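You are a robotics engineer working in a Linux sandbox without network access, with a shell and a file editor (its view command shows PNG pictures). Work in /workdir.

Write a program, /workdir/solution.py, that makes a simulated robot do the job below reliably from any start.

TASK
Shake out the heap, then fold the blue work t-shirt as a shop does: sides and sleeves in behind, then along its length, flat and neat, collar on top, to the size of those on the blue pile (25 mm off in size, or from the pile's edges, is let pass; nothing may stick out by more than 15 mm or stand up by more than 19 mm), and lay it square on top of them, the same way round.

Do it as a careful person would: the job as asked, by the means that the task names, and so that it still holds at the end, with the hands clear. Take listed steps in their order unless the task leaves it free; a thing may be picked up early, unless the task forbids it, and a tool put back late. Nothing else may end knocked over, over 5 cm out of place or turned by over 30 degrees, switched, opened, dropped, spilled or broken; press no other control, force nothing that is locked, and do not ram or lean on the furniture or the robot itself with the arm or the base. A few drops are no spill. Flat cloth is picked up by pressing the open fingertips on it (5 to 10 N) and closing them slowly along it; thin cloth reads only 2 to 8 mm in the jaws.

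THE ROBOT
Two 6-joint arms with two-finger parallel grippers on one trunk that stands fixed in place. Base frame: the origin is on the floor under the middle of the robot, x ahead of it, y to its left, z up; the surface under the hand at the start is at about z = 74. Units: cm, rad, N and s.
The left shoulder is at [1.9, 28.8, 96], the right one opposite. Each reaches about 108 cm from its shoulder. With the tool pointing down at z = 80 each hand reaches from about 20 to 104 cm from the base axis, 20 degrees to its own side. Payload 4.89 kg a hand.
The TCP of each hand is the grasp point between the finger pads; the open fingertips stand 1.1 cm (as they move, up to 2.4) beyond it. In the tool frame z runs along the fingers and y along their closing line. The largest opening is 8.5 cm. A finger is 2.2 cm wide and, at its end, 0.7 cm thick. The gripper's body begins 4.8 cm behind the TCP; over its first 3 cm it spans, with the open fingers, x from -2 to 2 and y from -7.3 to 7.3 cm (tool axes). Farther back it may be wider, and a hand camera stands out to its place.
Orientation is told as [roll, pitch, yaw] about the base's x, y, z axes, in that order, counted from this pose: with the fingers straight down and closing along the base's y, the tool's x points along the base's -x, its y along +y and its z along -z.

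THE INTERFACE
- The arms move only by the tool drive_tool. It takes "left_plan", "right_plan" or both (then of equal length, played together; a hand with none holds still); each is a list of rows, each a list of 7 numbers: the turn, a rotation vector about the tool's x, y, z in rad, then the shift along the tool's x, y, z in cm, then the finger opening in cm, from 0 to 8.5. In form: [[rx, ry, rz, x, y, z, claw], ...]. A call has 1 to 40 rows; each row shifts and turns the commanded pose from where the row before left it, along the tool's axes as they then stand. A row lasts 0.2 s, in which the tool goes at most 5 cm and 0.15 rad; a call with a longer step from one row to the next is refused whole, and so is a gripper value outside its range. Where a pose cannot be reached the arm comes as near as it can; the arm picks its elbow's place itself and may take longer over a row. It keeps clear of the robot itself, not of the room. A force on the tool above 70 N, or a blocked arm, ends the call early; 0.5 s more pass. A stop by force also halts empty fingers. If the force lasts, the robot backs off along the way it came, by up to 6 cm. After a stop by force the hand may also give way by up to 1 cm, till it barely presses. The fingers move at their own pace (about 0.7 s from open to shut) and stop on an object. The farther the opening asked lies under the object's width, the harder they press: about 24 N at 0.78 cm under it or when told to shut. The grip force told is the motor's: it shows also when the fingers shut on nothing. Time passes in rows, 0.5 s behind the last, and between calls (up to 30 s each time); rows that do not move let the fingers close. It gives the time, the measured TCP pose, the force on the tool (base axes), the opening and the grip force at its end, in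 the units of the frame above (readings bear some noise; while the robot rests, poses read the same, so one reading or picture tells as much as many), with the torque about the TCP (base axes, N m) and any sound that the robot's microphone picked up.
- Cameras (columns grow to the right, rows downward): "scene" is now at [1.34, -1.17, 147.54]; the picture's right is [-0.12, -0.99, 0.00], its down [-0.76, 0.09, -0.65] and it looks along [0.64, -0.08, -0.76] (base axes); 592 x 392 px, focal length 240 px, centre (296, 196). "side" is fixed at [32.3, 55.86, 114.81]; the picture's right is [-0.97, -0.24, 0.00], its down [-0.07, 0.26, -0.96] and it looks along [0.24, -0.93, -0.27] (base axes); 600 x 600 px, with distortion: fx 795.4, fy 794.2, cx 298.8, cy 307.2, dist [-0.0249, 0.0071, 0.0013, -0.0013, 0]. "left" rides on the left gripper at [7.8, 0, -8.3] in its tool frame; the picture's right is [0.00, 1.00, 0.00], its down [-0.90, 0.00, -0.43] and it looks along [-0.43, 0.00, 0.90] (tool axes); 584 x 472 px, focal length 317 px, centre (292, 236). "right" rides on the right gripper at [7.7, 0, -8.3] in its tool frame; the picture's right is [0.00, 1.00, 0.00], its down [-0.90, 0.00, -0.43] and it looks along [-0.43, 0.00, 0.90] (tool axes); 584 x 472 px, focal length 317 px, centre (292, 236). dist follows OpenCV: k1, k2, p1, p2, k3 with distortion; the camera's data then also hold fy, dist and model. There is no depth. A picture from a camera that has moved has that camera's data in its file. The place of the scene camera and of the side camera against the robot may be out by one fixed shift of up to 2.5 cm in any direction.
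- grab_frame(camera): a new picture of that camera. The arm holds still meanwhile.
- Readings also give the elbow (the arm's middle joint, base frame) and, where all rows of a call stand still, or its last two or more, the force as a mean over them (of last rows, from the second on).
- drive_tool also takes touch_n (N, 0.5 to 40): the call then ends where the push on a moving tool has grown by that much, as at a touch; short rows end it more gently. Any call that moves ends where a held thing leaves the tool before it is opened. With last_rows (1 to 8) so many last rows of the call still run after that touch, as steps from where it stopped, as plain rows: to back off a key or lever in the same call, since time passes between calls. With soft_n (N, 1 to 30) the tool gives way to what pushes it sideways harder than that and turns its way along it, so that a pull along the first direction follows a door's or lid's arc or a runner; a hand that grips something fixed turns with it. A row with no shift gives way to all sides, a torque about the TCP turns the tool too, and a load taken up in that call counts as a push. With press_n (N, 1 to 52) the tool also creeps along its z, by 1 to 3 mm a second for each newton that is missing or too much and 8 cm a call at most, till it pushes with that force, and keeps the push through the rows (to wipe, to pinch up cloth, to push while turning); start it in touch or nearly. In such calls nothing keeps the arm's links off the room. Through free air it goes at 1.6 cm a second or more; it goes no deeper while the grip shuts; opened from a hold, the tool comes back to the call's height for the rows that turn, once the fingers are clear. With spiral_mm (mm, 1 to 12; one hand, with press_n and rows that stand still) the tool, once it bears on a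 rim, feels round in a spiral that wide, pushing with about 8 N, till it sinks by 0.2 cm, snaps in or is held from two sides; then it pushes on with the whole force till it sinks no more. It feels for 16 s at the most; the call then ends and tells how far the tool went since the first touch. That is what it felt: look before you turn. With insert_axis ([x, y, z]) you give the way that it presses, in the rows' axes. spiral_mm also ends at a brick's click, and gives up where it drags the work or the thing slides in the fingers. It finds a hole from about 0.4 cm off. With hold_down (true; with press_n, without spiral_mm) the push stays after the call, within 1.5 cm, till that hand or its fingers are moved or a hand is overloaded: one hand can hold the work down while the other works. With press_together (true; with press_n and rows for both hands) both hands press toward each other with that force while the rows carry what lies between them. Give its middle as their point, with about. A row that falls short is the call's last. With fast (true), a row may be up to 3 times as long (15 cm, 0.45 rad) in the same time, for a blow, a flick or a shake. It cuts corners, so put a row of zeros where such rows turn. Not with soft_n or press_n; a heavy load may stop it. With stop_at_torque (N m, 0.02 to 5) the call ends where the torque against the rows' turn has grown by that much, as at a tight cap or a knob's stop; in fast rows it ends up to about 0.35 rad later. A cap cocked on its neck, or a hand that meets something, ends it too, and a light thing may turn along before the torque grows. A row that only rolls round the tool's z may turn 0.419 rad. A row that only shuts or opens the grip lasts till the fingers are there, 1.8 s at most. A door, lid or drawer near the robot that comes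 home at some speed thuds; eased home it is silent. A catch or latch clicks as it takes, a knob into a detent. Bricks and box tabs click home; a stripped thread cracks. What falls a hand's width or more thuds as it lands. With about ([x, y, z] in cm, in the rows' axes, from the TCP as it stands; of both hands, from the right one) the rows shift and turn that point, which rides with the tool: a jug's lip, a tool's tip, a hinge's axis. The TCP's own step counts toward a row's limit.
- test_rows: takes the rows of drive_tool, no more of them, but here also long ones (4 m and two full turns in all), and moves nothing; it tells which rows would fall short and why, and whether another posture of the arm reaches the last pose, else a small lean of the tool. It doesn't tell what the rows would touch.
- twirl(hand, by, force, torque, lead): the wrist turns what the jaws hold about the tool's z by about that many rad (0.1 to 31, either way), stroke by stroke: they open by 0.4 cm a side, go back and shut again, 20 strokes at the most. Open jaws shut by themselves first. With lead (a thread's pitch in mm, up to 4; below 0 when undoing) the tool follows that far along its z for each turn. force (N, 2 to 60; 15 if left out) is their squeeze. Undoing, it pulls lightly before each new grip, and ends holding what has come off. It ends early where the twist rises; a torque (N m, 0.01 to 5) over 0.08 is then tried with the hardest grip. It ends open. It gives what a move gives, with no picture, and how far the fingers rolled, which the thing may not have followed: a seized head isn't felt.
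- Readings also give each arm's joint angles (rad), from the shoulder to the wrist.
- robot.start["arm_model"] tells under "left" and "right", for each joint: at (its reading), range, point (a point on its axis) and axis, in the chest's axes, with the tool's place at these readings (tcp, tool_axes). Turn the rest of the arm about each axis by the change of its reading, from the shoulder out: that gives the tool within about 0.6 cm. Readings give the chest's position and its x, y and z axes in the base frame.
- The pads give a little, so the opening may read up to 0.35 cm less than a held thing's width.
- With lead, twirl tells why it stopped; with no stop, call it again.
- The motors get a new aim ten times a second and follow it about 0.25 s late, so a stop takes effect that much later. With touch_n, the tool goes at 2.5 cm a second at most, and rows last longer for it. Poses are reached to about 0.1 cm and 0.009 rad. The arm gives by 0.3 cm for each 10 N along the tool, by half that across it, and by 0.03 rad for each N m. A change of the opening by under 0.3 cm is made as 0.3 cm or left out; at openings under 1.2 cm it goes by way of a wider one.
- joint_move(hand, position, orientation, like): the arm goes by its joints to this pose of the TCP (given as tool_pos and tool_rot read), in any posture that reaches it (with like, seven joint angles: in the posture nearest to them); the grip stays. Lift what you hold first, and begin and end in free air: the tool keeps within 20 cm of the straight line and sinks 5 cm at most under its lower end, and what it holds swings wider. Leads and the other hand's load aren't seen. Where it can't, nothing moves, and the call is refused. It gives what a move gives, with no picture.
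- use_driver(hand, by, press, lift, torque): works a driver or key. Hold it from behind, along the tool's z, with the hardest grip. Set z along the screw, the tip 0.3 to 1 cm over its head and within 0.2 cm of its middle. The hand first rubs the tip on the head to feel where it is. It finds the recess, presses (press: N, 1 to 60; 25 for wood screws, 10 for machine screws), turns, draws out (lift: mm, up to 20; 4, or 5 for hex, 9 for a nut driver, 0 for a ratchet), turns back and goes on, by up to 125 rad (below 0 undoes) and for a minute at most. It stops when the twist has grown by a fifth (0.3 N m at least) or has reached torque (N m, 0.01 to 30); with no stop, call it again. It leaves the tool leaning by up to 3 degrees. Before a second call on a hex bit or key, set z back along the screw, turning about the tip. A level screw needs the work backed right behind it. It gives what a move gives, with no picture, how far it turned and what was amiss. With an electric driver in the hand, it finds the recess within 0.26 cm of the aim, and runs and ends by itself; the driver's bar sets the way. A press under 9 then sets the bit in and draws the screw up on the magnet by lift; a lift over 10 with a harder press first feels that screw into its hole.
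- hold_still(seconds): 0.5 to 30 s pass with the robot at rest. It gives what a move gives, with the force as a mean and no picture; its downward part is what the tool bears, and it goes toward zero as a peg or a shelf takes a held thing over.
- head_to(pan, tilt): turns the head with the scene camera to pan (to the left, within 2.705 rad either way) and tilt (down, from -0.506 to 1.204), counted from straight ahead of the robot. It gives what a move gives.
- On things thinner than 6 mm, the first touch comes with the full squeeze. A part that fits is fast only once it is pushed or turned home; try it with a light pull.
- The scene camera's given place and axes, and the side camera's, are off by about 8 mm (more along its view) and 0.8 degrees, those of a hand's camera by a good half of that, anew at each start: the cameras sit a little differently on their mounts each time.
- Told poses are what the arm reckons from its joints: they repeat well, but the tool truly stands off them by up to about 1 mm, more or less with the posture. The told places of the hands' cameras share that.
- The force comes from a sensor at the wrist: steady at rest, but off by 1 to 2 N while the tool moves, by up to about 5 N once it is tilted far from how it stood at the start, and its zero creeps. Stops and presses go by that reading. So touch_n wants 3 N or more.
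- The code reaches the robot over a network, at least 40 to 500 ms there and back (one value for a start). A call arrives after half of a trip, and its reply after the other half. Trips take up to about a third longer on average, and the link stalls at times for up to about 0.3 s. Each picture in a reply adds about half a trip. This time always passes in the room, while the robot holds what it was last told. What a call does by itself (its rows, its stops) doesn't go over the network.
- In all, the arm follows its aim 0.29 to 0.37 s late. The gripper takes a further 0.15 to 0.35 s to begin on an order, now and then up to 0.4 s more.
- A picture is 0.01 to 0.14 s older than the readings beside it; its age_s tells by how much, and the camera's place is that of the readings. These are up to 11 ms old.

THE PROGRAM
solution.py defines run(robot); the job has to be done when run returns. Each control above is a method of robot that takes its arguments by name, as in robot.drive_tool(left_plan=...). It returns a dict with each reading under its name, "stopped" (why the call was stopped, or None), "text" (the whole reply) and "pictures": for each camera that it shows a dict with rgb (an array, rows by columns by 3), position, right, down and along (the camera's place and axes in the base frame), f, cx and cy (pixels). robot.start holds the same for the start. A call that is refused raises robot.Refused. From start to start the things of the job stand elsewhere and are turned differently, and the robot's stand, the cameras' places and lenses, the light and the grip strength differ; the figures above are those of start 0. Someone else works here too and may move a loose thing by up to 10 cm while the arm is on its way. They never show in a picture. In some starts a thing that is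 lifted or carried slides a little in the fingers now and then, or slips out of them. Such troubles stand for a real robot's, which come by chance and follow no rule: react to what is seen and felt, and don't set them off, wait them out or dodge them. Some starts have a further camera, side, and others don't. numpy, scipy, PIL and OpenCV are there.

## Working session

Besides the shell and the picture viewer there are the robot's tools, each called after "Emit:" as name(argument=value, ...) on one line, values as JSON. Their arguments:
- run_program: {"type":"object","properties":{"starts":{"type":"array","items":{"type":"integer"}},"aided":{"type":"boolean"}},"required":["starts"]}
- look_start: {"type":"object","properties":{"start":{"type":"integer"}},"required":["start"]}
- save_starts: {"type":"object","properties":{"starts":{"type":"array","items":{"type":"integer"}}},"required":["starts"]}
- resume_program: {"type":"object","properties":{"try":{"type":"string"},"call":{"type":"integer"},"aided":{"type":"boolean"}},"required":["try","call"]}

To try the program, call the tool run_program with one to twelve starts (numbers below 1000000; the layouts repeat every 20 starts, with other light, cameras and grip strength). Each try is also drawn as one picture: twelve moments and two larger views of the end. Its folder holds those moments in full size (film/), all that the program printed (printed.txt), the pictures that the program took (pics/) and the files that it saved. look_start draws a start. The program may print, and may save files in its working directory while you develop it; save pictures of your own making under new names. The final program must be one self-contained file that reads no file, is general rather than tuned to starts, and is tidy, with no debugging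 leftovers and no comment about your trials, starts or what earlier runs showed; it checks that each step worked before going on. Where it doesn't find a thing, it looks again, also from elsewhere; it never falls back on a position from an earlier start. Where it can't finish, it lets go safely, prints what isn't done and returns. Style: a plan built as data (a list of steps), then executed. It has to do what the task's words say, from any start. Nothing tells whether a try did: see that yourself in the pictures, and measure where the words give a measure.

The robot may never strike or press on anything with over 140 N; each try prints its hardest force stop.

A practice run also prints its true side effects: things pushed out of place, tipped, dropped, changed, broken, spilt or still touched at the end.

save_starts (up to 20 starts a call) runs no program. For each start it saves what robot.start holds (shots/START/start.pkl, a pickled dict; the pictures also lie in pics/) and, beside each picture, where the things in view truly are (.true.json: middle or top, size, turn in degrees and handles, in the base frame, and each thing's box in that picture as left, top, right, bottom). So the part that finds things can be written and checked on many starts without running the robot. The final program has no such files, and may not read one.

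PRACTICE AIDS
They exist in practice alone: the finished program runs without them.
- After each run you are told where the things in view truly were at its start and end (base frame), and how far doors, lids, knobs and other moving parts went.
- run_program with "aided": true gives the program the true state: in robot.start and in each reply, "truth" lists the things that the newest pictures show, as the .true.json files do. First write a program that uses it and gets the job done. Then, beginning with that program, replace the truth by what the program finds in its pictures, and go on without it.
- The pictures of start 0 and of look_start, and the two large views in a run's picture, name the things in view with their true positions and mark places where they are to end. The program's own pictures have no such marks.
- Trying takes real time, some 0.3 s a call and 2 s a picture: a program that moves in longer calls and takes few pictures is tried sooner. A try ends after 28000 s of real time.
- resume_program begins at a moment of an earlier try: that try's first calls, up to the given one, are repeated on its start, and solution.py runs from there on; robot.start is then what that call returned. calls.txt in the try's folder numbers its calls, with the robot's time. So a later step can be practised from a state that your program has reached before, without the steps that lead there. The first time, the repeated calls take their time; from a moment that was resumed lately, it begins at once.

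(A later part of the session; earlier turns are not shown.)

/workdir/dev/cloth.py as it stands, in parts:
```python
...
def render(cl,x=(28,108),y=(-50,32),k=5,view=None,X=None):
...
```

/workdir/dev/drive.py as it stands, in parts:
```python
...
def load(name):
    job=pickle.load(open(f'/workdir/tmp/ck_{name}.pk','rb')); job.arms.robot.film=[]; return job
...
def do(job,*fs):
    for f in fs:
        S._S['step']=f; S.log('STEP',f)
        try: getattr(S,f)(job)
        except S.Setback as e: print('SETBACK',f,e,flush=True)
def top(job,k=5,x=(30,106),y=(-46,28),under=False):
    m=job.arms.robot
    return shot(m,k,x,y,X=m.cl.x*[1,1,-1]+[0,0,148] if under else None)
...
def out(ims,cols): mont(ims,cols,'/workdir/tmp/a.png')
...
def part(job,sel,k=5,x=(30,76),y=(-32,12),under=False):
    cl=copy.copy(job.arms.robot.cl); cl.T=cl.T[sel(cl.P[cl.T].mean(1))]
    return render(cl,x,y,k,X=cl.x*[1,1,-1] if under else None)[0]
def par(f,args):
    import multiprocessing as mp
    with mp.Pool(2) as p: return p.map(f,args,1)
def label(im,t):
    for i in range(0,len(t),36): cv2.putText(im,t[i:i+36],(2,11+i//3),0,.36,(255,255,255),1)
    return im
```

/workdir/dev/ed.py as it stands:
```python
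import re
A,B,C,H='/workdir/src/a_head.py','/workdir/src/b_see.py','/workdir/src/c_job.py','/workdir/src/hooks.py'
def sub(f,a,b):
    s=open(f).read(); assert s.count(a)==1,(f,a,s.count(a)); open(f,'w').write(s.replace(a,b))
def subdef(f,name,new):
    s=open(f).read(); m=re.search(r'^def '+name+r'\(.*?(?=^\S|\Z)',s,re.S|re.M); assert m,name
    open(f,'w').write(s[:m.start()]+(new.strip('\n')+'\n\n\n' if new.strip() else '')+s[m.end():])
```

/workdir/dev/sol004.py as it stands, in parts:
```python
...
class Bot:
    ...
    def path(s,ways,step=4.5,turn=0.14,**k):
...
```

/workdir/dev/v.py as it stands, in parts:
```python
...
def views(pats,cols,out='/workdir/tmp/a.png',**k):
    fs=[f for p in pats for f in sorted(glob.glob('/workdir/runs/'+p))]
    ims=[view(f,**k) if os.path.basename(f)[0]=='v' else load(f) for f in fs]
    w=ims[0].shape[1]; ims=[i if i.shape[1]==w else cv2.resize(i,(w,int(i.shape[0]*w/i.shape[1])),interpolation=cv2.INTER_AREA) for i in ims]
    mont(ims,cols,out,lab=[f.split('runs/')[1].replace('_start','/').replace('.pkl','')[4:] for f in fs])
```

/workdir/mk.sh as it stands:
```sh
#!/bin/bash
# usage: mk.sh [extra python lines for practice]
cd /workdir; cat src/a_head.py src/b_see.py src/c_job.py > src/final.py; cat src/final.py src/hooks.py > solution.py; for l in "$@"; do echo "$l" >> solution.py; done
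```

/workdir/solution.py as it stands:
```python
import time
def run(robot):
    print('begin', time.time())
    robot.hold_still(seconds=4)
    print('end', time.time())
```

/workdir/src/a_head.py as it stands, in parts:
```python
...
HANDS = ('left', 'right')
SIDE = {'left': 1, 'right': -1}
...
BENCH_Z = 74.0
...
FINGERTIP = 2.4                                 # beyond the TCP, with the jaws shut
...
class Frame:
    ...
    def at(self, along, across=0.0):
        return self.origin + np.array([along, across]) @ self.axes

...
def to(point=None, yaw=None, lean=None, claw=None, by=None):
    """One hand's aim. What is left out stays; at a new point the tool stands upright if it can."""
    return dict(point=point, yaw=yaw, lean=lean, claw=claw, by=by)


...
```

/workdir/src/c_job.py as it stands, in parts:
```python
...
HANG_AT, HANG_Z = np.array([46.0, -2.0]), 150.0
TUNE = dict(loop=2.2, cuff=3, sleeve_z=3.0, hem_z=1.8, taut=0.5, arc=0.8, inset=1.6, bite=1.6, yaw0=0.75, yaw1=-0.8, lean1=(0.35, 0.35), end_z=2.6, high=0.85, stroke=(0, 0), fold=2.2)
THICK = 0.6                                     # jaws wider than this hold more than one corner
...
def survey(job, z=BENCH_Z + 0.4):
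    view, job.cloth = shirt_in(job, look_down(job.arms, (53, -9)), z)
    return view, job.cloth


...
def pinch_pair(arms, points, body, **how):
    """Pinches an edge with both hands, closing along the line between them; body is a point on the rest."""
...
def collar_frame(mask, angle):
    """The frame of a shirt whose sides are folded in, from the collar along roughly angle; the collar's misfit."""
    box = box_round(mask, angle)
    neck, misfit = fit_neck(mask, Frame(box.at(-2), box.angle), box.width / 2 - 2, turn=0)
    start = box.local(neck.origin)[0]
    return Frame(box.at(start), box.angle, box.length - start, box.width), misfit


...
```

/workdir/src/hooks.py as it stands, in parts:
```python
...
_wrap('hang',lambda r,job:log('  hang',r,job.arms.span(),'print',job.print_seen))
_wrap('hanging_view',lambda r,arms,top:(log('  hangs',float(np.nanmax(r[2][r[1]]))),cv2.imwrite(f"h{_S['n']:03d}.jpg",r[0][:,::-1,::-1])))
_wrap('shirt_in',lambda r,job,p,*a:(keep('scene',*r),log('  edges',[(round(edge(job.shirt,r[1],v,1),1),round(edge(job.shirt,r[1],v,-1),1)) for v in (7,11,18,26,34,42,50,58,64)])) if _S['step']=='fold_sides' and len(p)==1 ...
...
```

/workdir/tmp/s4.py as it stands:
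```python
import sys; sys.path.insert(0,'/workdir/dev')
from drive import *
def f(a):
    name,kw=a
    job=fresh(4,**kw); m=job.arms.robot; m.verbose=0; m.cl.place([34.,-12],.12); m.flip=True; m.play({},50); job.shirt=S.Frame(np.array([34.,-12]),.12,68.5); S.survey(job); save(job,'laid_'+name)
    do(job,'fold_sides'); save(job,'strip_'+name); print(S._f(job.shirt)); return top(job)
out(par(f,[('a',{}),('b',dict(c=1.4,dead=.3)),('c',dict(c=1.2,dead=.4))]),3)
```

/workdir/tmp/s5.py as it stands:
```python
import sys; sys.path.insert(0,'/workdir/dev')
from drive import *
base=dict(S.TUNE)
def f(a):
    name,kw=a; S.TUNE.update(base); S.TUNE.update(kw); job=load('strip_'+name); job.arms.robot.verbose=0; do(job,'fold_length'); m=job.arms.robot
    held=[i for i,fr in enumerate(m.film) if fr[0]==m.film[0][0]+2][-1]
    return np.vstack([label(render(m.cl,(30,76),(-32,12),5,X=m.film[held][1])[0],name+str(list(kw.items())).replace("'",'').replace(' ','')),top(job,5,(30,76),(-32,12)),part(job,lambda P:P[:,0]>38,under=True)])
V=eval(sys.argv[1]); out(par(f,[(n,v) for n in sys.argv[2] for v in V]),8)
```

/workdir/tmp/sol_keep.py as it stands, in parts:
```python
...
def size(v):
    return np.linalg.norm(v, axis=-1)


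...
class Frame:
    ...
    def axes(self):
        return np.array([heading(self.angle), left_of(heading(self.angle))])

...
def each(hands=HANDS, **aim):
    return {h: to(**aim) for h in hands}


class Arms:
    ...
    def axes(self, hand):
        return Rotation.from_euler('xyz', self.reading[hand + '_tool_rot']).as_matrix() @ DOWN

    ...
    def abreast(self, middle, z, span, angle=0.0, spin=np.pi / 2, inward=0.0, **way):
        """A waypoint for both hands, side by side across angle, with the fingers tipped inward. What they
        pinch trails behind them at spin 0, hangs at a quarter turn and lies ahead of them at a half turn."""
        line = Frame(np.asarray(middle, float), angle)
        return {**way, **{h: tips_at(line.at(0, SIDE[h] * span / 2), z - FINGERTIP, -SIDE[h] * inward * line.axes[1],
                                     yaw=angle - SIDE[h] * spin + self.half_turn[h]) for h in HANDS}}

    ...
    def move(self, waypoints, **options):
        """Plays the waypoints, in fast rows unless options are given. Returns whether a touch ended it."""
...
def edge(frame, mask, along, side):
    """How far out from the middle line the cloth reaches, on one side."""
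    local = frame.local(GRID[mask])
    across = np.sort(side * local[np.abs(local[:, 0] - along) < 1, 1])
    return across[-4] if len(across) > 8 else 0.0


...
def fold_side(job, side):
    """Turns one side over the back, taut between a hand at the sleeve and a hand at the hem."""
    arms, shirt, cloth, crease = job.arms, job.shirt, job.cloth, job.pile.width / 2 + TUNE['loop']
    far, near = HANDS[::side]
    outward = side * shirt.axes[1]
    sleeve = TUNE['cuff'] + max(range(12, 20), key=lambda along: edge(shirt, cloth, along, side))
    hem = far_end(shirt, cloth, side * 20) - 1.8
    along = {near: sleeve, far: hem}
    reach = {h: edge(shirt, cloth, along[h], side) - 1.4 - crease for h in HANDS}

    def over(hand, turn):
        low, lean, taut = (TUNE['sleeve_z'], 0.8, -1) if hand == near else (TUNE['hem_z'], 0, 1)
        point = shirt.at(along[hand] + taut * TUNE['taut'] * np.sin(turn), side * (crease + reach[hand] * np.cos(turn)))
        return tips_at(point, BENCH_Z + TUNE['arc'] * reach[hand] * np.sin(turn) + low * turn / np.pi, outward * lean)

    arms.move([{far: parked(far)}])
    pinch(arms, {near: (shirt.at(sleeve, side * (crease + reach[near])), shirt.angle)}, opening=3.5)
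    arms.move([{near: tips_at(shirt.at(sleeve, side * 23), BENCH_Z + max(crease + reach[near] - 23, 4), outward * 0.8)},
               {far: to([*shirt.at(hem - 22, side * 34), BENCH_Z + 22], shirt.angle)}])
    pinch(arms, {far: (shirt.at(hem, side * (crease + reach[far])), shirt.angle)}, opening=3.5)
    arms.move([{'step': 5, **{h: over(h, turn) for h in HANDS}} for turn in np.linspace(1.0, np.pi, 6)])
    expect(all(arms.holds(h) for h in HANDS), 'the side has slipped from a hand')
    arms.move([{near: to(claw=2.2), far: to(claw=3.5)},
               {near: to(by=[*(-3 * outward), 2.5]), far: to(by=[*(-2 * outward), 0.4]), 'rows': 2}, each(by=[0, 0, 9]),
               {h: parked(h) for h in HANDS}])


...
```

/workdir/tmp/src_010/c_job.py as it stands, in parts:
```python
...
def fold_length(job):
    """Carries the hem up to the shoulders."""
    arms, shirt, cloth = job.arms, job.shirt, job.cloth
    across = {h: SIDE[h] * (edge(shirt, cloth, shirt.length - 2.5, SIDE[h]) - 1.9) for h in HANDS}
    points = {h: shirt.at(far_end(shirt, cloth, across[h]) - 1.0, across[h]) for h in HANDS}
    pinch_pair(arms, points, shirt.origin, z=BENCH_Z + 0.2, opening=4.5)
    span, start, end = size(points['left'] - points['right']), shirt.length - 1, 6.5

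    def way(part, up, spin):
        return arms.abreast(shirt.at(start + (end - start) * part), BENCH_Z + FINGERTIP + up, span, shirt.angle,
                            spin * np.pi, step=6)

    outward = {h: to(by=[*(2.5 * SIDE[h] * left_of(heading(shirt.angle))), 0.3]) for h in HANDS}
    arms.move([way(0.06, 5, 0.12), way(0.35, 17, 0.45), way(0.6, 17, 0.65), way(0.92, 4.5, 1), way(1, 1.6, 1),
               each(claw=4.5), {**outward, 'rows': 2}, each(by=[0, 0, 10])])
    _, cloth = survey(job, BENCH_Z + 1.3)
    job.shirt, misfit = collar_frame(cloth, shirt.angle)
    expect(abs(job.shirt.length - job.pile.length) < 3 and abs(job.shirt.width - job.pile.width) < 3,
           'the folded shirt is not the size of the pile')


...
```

Emit:
resume_program(try="004_start4", call=1, aided=true)

```text
start 4: the program ran to its end; ended at 6 s after 1 calls; force stops 0; side effects: none; picture: runs/012_start4/film.png
truly, at the start (base frame, cm): blue work t-shirt middle [59.4, -6.6, 78.6], its own corners (two of the hem, then the upper outer ends) [[69.2, -10.9, 74.2], [66.0, -9.0, 74.1], [69.0, -2.7, 77.0], [69.0, -4.1, 74.4]], the middle of its top edge [53.6, -4.5, 81.9], 12% lying open
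truly, at the end (base frame, cm): blue work t-shirt middle [59.4, -6.6, 78.6], its own corners (two of the hem, then the upper outer ends) [[69.2, -10.9, 74.2], [66.0, -9.0, 74.1], [69.0, -2.7, 77.0], [69.0, -4.1, 74.4]], the middle of its top edge [53.6, -4.5, 81.9], 12% lying open
begin 1798300468.8380415
end 1798300473.6320953
```

Emit:
resume_program(try="004_start5", call=1, aided=true)

```text
start 5: the program ran to its end; ended at 6 s after 1 calls; force stops 0; side effects: none; picture: runs/013_start5/film.png
truly, at the start (base frame, cm): blue work t-shirt middle [59.6, -7.5, 78.1], its own corners (two of the hem, then the upper outer ends) [[69.1, -6.2, 74.9], [58.8, -9.7, 74.1], [68.2, 3.2, 74.8], [67.2, -14.0, 74.1]], the middle of its top edge [49.0, -4.0, 74.4], 12% lying open; folded work t-shirt middle [55.9, 41.7, 76.9], turned -83.0 degrees; folded work t-shirt middle [56.4, 41.6, 74.9], turned -86.0 degrees
truly, at the end (base frame, cm): blue work t-shirt middle [59.6, -7.5, 78.1], its own corners (two of the hem, then the upper outer ends) [[69.1, -6.2, 74.9], [58.8, -9.7, 74.1], [68.2, 3.2, 74.8], [67.2, -14.0, 74.1]], the middle of its top edge [49.0, -4.0, 74.4], 12% lying open; folded work t-shirt middle [55.9, 41.7, 76.9], turned -83.0 degrees; folded work t-shirt middle [56.4, 41.6, 74.9], turned -86.0 degrees
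begin 1798300563.7700357
end 1798300569.9738243
```

```bash
cd /workdir; for d in runs/012* runs/013*; do echo $d; cat $d/printed.txt; done
```

```text
runs/012_start4
begin 1798300468.8380415
end 1798300473.6320953
runs/013_start5
begin 1798300563.7700357
end 1798300569.9738243
```

```bash
cd /workdir; cp tmp/sol_keep.py solution.py; ls runs/010_start4 | grep -v '^p0' | tr '\n' ' '; grep -n 'pic left\|STEP' runs/010_start4/log.txt | cut -c1-140; python -c "
import sys; sys.path.insert(0,'dev'); from v import *; views(['010*/v*','011*/v*'],4,sc=1.15)"
```

```text
calls.txt film film.png log.txt p101.pkl p103.pkl p110.pkl p112.pkl p114.pkl p116.pkl p118.pkl pics printed.txt solution.py texts.txt v032_take_hem.pkl v044_take_hem.pkl v056_take_hem.pkl v068_turn_round.pkl v080_lay_face_down.pkl v092_fold_sides.pkl v099_fold_length.pkl v116_pile.pkl 1:STEP find_pile None
4:#3 pic left [77.1,[[50.3,-39.2,74.3],[50.5,9.5,75.0],[96.9,18.1,76.0],[95.3,-46.6,75.7]],[86.4,-16.3,74.6],0.73]
26:STEP take_hem None
41:#42 pic left [76.9,[[100.6,-35.0,74.5],[101.6,9.0,74.9],[44.8,11.1,75.7],[45.6,-40.0,76.1]],[35.0,-15.1,74.2],0.93]
55:#54 pic left [76.7,[[32.3,-30.9,74.1],[44.2,14.2,74.2],[99.6,11.4,75.0],[71.9,-43.4,74.3]],[100.7,-25.5,74.2],0.89]
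66:STEP turn_round None
70:#66 pic left [81.8,[[86.8,4.9,75.0],[42.2,5.8,74.6],[50.0,9.8,74.4],[63.9,-44.5,74.9]],[49.6,-15.3,74.2],0.47]
80:STEP lay_face_down None
84:#78 pic left [77.2,[[103.0,1.7,76.0],[106.3,-8.4,76.3],[54.9,-33.4,74.1],[50.7,13.5,76.6]],[40.6,-14.2,74.2],0.71]
87:STEP fold_sides F(38.7,-14.3,10.5deg,68.6x0.0)
99:#90 pic left [77.8,[[103.0,1.6,75.9],[106.0,-8.2,76.6],[52.9,-20.9,76.3],[55.0,-8.5,74.5]],[41.0,-13.8,74.2],0.56]
104:STEP fold_length F(39.2,-13.7,10.5deg,67.5x30.9)
110:#97 pic left [80.9,[[38.9,1.9,76.4],[48.0,-29.6,74.2],[49.3,-23.3,75.0],[52.4,-10.4,74.5]],[38.2,-15.5,74.2],0.31]
115:STEP lay_on_pile F(36.6,-14.4,7.5deg,34.7x32.2)
128:#110 pic left [82.8,[[69.5,69.8,77.7],[72.9,33.0,76.3],[70.9,33.5,79.4],[59.4,51.0,78.5]],[75.7,49.1,78.1],0.33]
```

View /workdir/tmp/a.png

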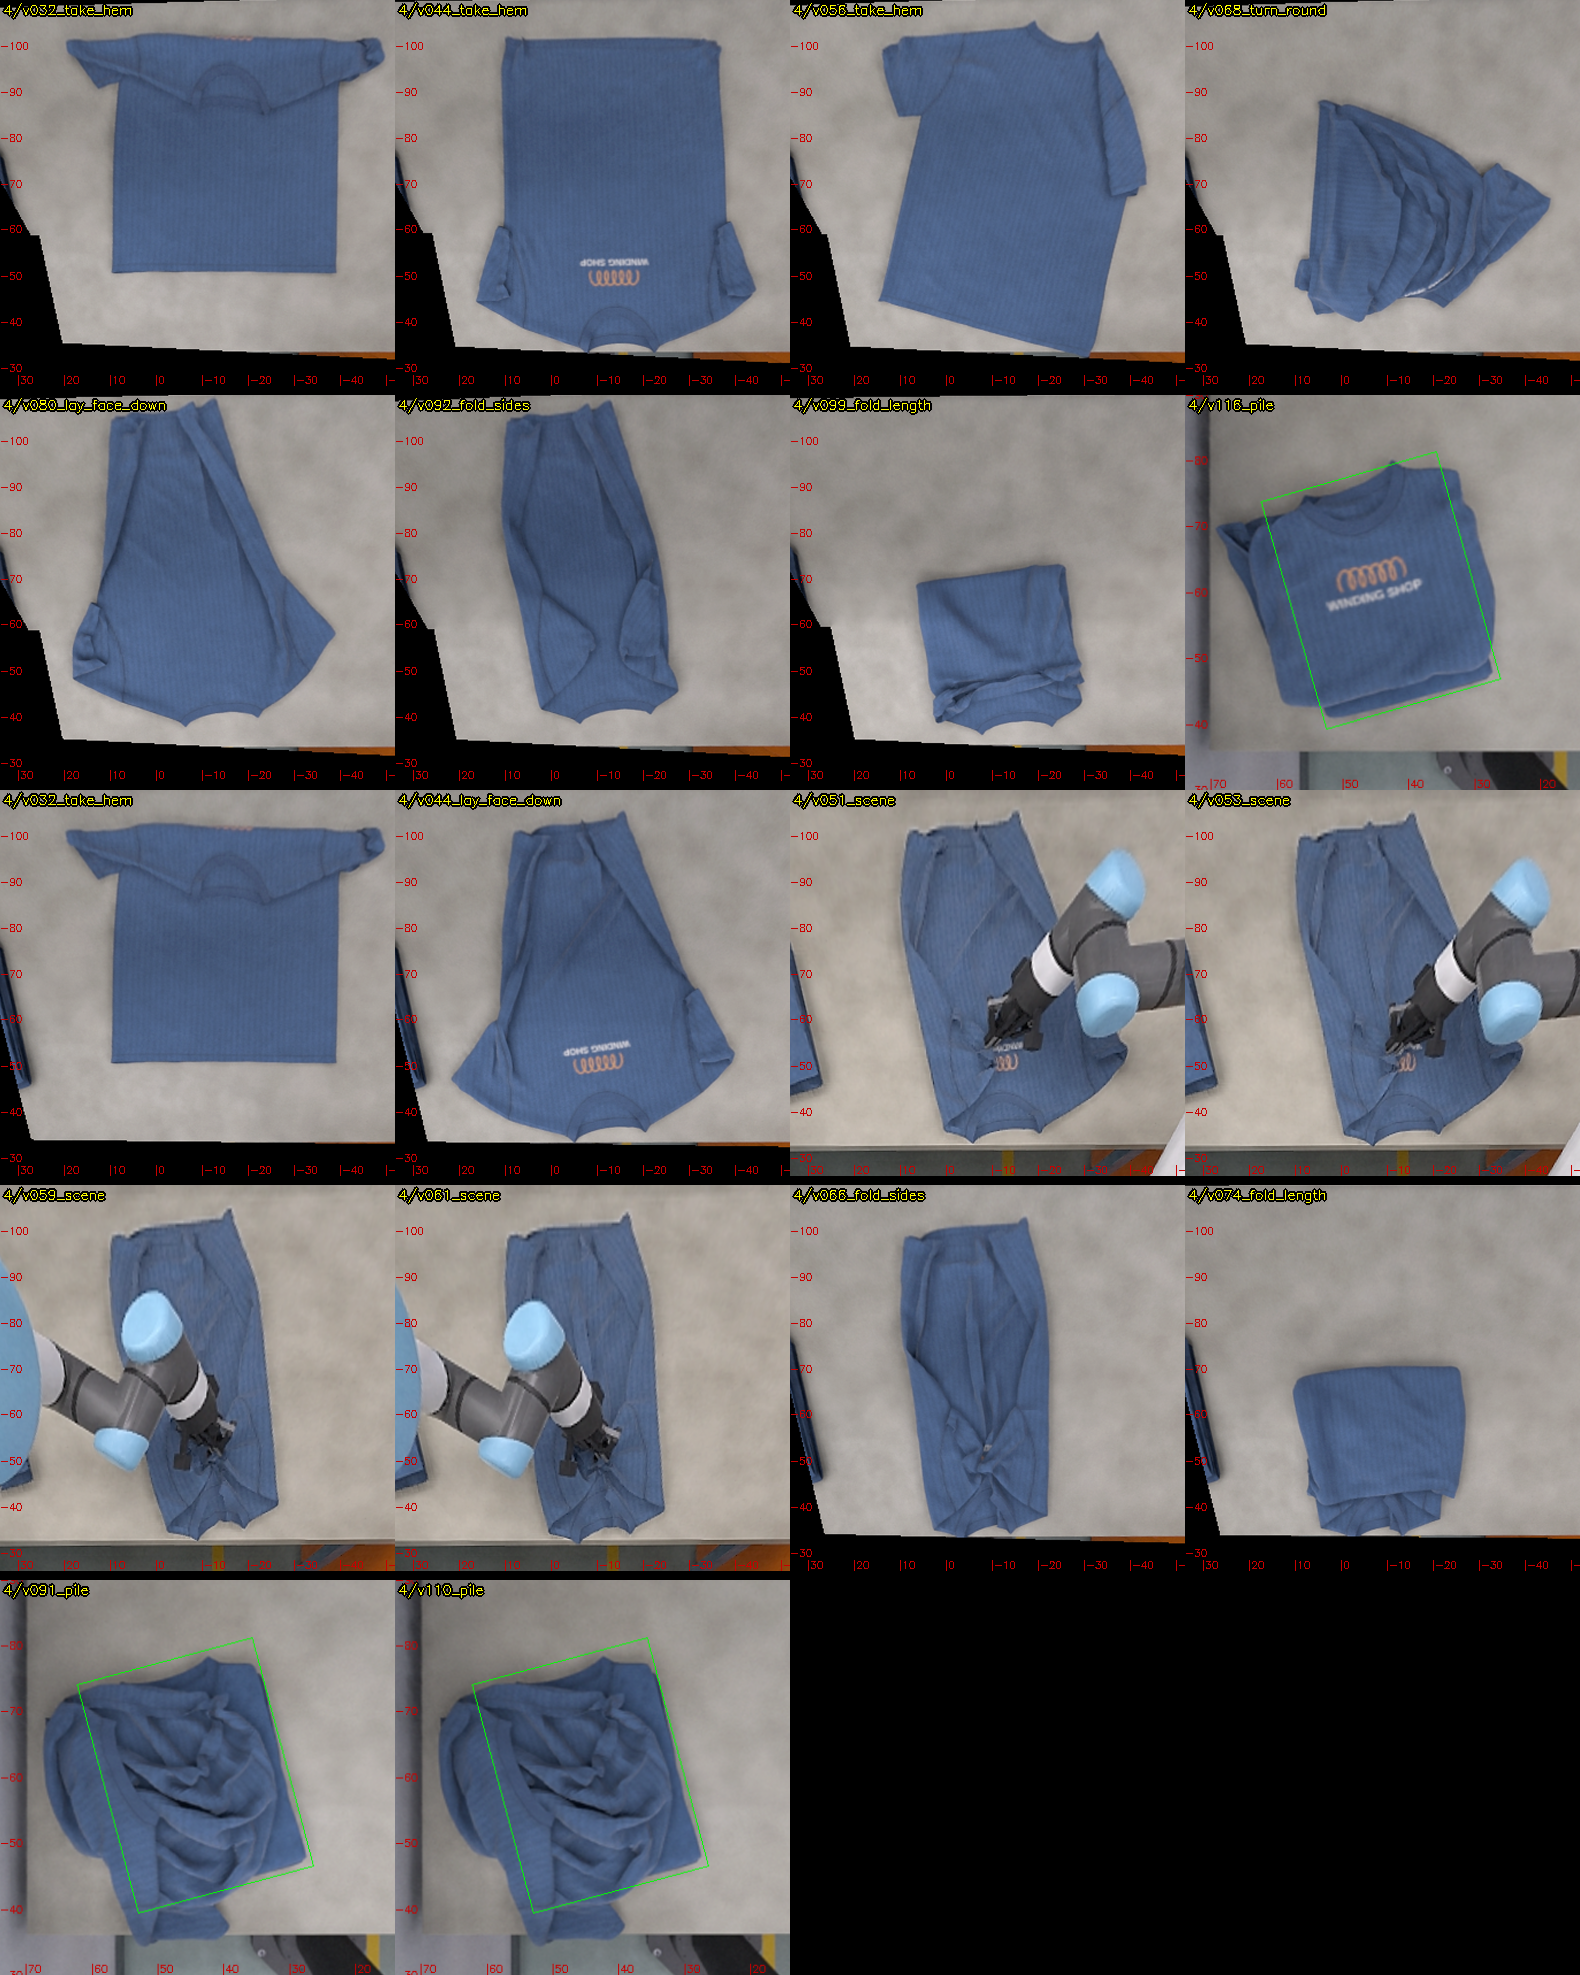

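```bash
cd /workdir; cat > src/variants.py <<'EOF'


def collar_first(job):
    arms, shirt, T, along = job.arms, job.shirt, TUNE, 6.6
    points = {h: shirt.at(along, SIDE[h] * (edge(shirt, job.cloth, along + 2, SIDE[h]) - T['inset'])) for h in HANDS}
    pinch_pair(arms, points, shirt.at(shirt.length), z=BENCH_Z + 0.3, opening=5)
    span, fold = size(points['left'] - points['right']), job.pile.length + 0.6
    reach = fold - along
    arms.move([arms.abreast(shirt.at(fold - reach * np.cos(turn)), BENCH_Z + FINGERTIP + T['high'] * reach * np.sin(turn) + 2.0 * turn / np.pi,
                            span, shirt.angle, np.pi - turn, 0.5 * np.sin(turn), step=6) for turn in np.linspace(0, np.pi, 9)[1:]])
    outward = {h: to(by=[*(3 * SIDE[h] * shirt.axes[1]), 0.4]) for h in HANDS}
    arms.move([each(claw=4.5), {**outward, 'rows': 2}, each(by=[-3, 0, 12])])
    _, cloth = survey(job, BENCH_Z + 1.5)
    job.shirt, misfit = collar_frame(cloth, shirt.angle + np.pi)
EOF
cat >> src/variants.py <<'EOF'
_fl = fold_length
def fold_length(job):
    (collar_first if TUNE.get('cf') else _fl)(job)
EOF
./mk.sh; cat src/variants.py >> solution.py
sed -i 's/held=\[i for i,fr in enumerate(m.film) if fr\[0\]==m.film\[0\]\[0\]+2\]\[-1\]/held=[i for i,fr in enumerate(m.film) if fr[0]==m.film[0][0]+2][-1]; X=(64,110) if kw.get("cf") else (30,76); Y=(-28,16) if kw.get("cf") else (-32,12)/; s/(30,76),(-32,12),5,X=/X,Y,5,X=/; s/top(job,5,(30,76),(-32,12)),part(job,lambda P:P\[:,0\]>38,under=True)/top(job,5,X,Y),part(job,(lambda P:P[:,0]<36) if kw.get("cf") else (lambda P:P[:,0]>38),5,X,Y,under=True)/' tmp/s5.py
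python - <<'EOF'
import re
s=open('/workdir/src/c_job.py').read()
s=s.replace("loop=2.2,","loop=1.8,"); open('/workdir/src/c_job.py','w').write(s)
s=open('/workdir/src/hooks.py').read()
s=s.replace("r[0][:,::-1,::-1])","r[0][:,::-1,::-1].astype('u1'))"); open('/workdir/src/hooks.py','w').write(s)
EOF
./mk.sh; cat src/variants.py >> solution.py
time python tmp/s4.py; time python tmp/s5.py "[dict(cf=1,inset=2),dict(cf=1,inset=4),dict(inset=4.5,yaw0=0,yaw1=3.14,lean1=(0,.6),end_z=1.6,stroke=(0,2)),dict(inset=5,bite=1,yaw0=0,yaw1=0,lean1=(.5,0),end_z=1.6,stroke=(3,0))]" ab
```

```text
call 50 ['move', 'fold_side', 'fold_sides', 'do'] {'arms': (1, [2.6, 4.0, 0.0])}
F(33.8,-10.0,4.9deg,68.3x29.2)
call 50 ['move', 'fold_side', 'fold_sides', 'do'] {'arms': (1, [2.6, 4.0, 0.0])}
F(34.0,-12.0,6.9deg,69.0x25.6)
call 50 ['move', 'fold_side', 'fold_sides', 'do'] {'arms': (1, [2.6, 4.0, 0.0])}
F(33.8,-10.5,5.4deg,68.3x29.3)
call 56 ['move', 'pinch', 'pinch', 'pinch_pair'] {'arms': (12, [0.5, 7.0, 7.0])}
call 58 ['move', 'collar_first', 'fold_length', 'do'] {'arms': (0, [2.4, 7.0, 7.0])}
call 59 ['move', 'collar_first', 'fold_length', 'do'] {'arms': (0, [3.2, 7.0, 7.0])}
call 56 ['move', 'pinch', 'pinch', 'pinch_pair'] {'arms': (12, [1.7, 7.0, 7.0])}
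call 58 ['move', 'collar_first', 'fold_length', 'do'] {'arms': (0, [3.6, 7.0, 7.0])}
call 56 ['move', 'pinch', 'pinch', 'pinch_pair'] {'arms': (12, [2.5, 7.0, 7.0])}
call 56 ['move', 'pinch', 'pinch', 'pinch_pair'] {'arms': (12, [1.5, 7.0, 7.0])}
call 58 ['move', 'collar_first', 'fold_length', 'do'] {'arms': (0, [3.4, 7.0, 7.0])}
call 56 ['move', 'pinch', 'pinch', 'pinch_pair'] {'arms': (12, [2.7, 7.0, 7.0])}
call 56 ['move', 'pinch', 'pinch', 'pinch_pair'] {'arms': (12, [0.7, 7.0, 7.0])}
call 58 ['move', 'collar_first', 'fold_length', 'do'] {'arms': (0, [2.6, 7.0, 7.0])}
call 59 ['move', 'collar_first', 'fold_length', 'do'] {'arms': (0, [3.5, 7.0, 7.0])}
real	1m18.972s
user	2m3.072s
sys	0m0.504s

real	1m2.630s
user	1m58.781s
sys	0m0.511s
```

View /workdir/tmp/a.png

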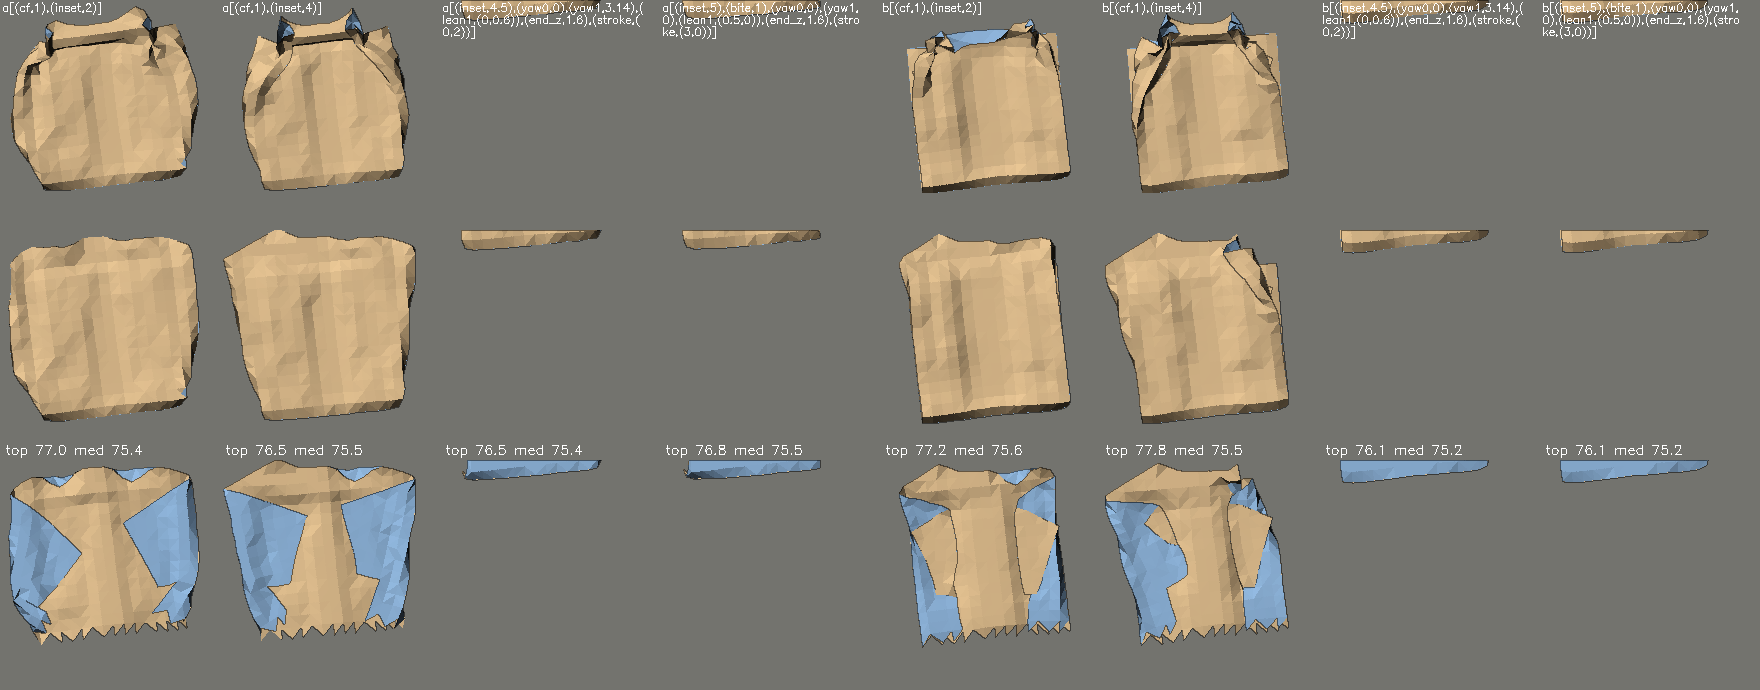

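```bash
cd /workdir; rm src/variants.py; cat > tmp/e2.py <<'EOF'
import sys; sys.path.insert(0,'/workdir/dev')
from ed import *
sub(C,"    arms, shirt, cloth, crease = job.arms, job.shirt, job.cloth, job.pile.width / 2 + TUNE['loop']\n","    arms, shirt, cloth = job.arms, job.shirt, job.cloth\n")
sub(C,"    reach = {h: edge(shirt, cloth, along[h], side) - 1.4 - crease for h in HANDS}\n","""    crease = {near: job.pile.width / 2 + TUNE['loop'], far: job.pile.width / 2 + TUNE['loop'] - TUNE['taper']}
    reach = {h: edge(shirt, cloth, along[h], side) - 1.4 - crease[h] for h in HANDS}
""")
sub(C,"side * (crease + reach[hand] * np.cos(turn))","side * (crease[hand] + reach[hand] * np.cos(turn))")
sub(C,"side * (crease + reach[near])), shirt.angle)","side * (crease[near] + reach[near])), shirt.angle)")
sub(C,"max(crease + reach[near] - 23, 4)","max(crease[near] + reach[near] - 23, 4)")
sub(C,"side * (crease + reach[far])), shirt.angle)","side * (crease[far] + reach[far])), shirt.angle)")
sub(C,"loop=1.8,","loop=1.8, taper=0.9,")
EOF
python tmp/e2.py; ./mk.sh
cat > tmp/s5.py <<'EOF'
import sys; sys.path.insert(0,'/workdir/dev')
from drive import *
base=dict(S.TUNE)
def f(a):
    name,kw=a; S.TUNE.clear(); S.TUNE.update(base); S.TUNE.update(kw); job=load('strip_'+name); job.arms.robot.verbose=0; do(job,'fold_length'); m=job.arms.robot
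    held=[i for i,fr in enumerate(m.film) if fr[0]==m.film[0][0]+2][-1]; X,Y=(30,76),(-32,12)
    ims=[label(render(m.cl,X,Y,5,X=m.film[held][1])[0],name+str(list(kw.items())).replace("'",'').replace(' ','')),top(job,5,X,Y),part(job,lambda P:P[:,0]>38,under=True)]
    do(job,'lay_on_pile'); ims.append(top(job,5,(36,82),(22,66))); ims.append(top(job,5,(36,82),(22,66),under=True))
    return np.vstack(ims)
V=eval(sys.argv[1]); out(par(f,[(n,v) for n in sys.argv[2] for v in V]),9)
EOF
python tmp/s4.py; time python tmp/s5.py "[dict(inset=3.5,yaw0=0,yaw1=3.14,lean1=(0,.55),end_z=1.8,stroke=(0,2)),dict(inset=4.6,bite=1,yaw0=0,yaw1=0,lean1=(.5,0),end_z=1.6,stroke=(3,0)),dict(inset=5,yaw0=1.2,yaw1=1.57,lean1=(.45,.3),end_z=1.6,stroke=(3,0))]" abc
```

```text
call 50 ['move', 'fold_side', 'fold_sides', 'do'] {'arms': (1, [3.2, 4.0, 0.0])}
F(33.9,-11.3,6.9deg,68.5x27.1)
call 50 ['move', 'fold_side', 'fold_sides', 'do'] {'arms': (1, [3.2, 4.0, 0.0])}
F(34.0,-12.0,6.9deg,68.8x25.4)
call 50 ['move', 'fold_side', 'fold_sides', 'do'] {'arms': (1, [3.2, 4.0, 0.0])}
F(34.0,-11.8,7.4deg,68.5x26.7)
call 56 ['move', 'pinch', 'pinch', 'fold_length'] {'arms': (8, [1.7, 7.0, 7.0])}
call 58 ['move', 'fold_length', 'do', 'f'] {'arms': (15, [1.5, 7.0, 7.0])}
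call 59 ['move', 'fold_length', 'do', 'f'] {'arms': (2, [1.3, 7.0, 7.0])}
call 56 ['move', 'pinch', 'pinch', 'fold_length'] {'arms': (11, [1.9, 7.0, 7.0])}
call 58 ['move', 'fold_length', 'do', 'f'] {'arms': (15, [1.7, 7.0, 7.0])}
call 59 ['move', 'fold_length', 'do', 'f'] {'arms': (2, [1.4, 7.0, 7.0])}
call 56 ['move', 'pinch', 'pinch', 'fold_length'] {'arms': (8, [3.9, 7.0, 7.0])}
call 56 ['move', 'pinch', 'pinch', 'fold_length'] {'arms': (9, [1.9, 7.0, 7.0])}
call 58 ['move', 'fold_length', 'do', 'f'] {'arms': (15, [1.7, 7.0, 7.0])}
call 59 ['move', 'fold_length', 'do', 'f'] {'arms': (2, [1.4, 7.0, 7.0])}
real	3m47.679s
user	6m58.100s
sys	0m1.226s
```

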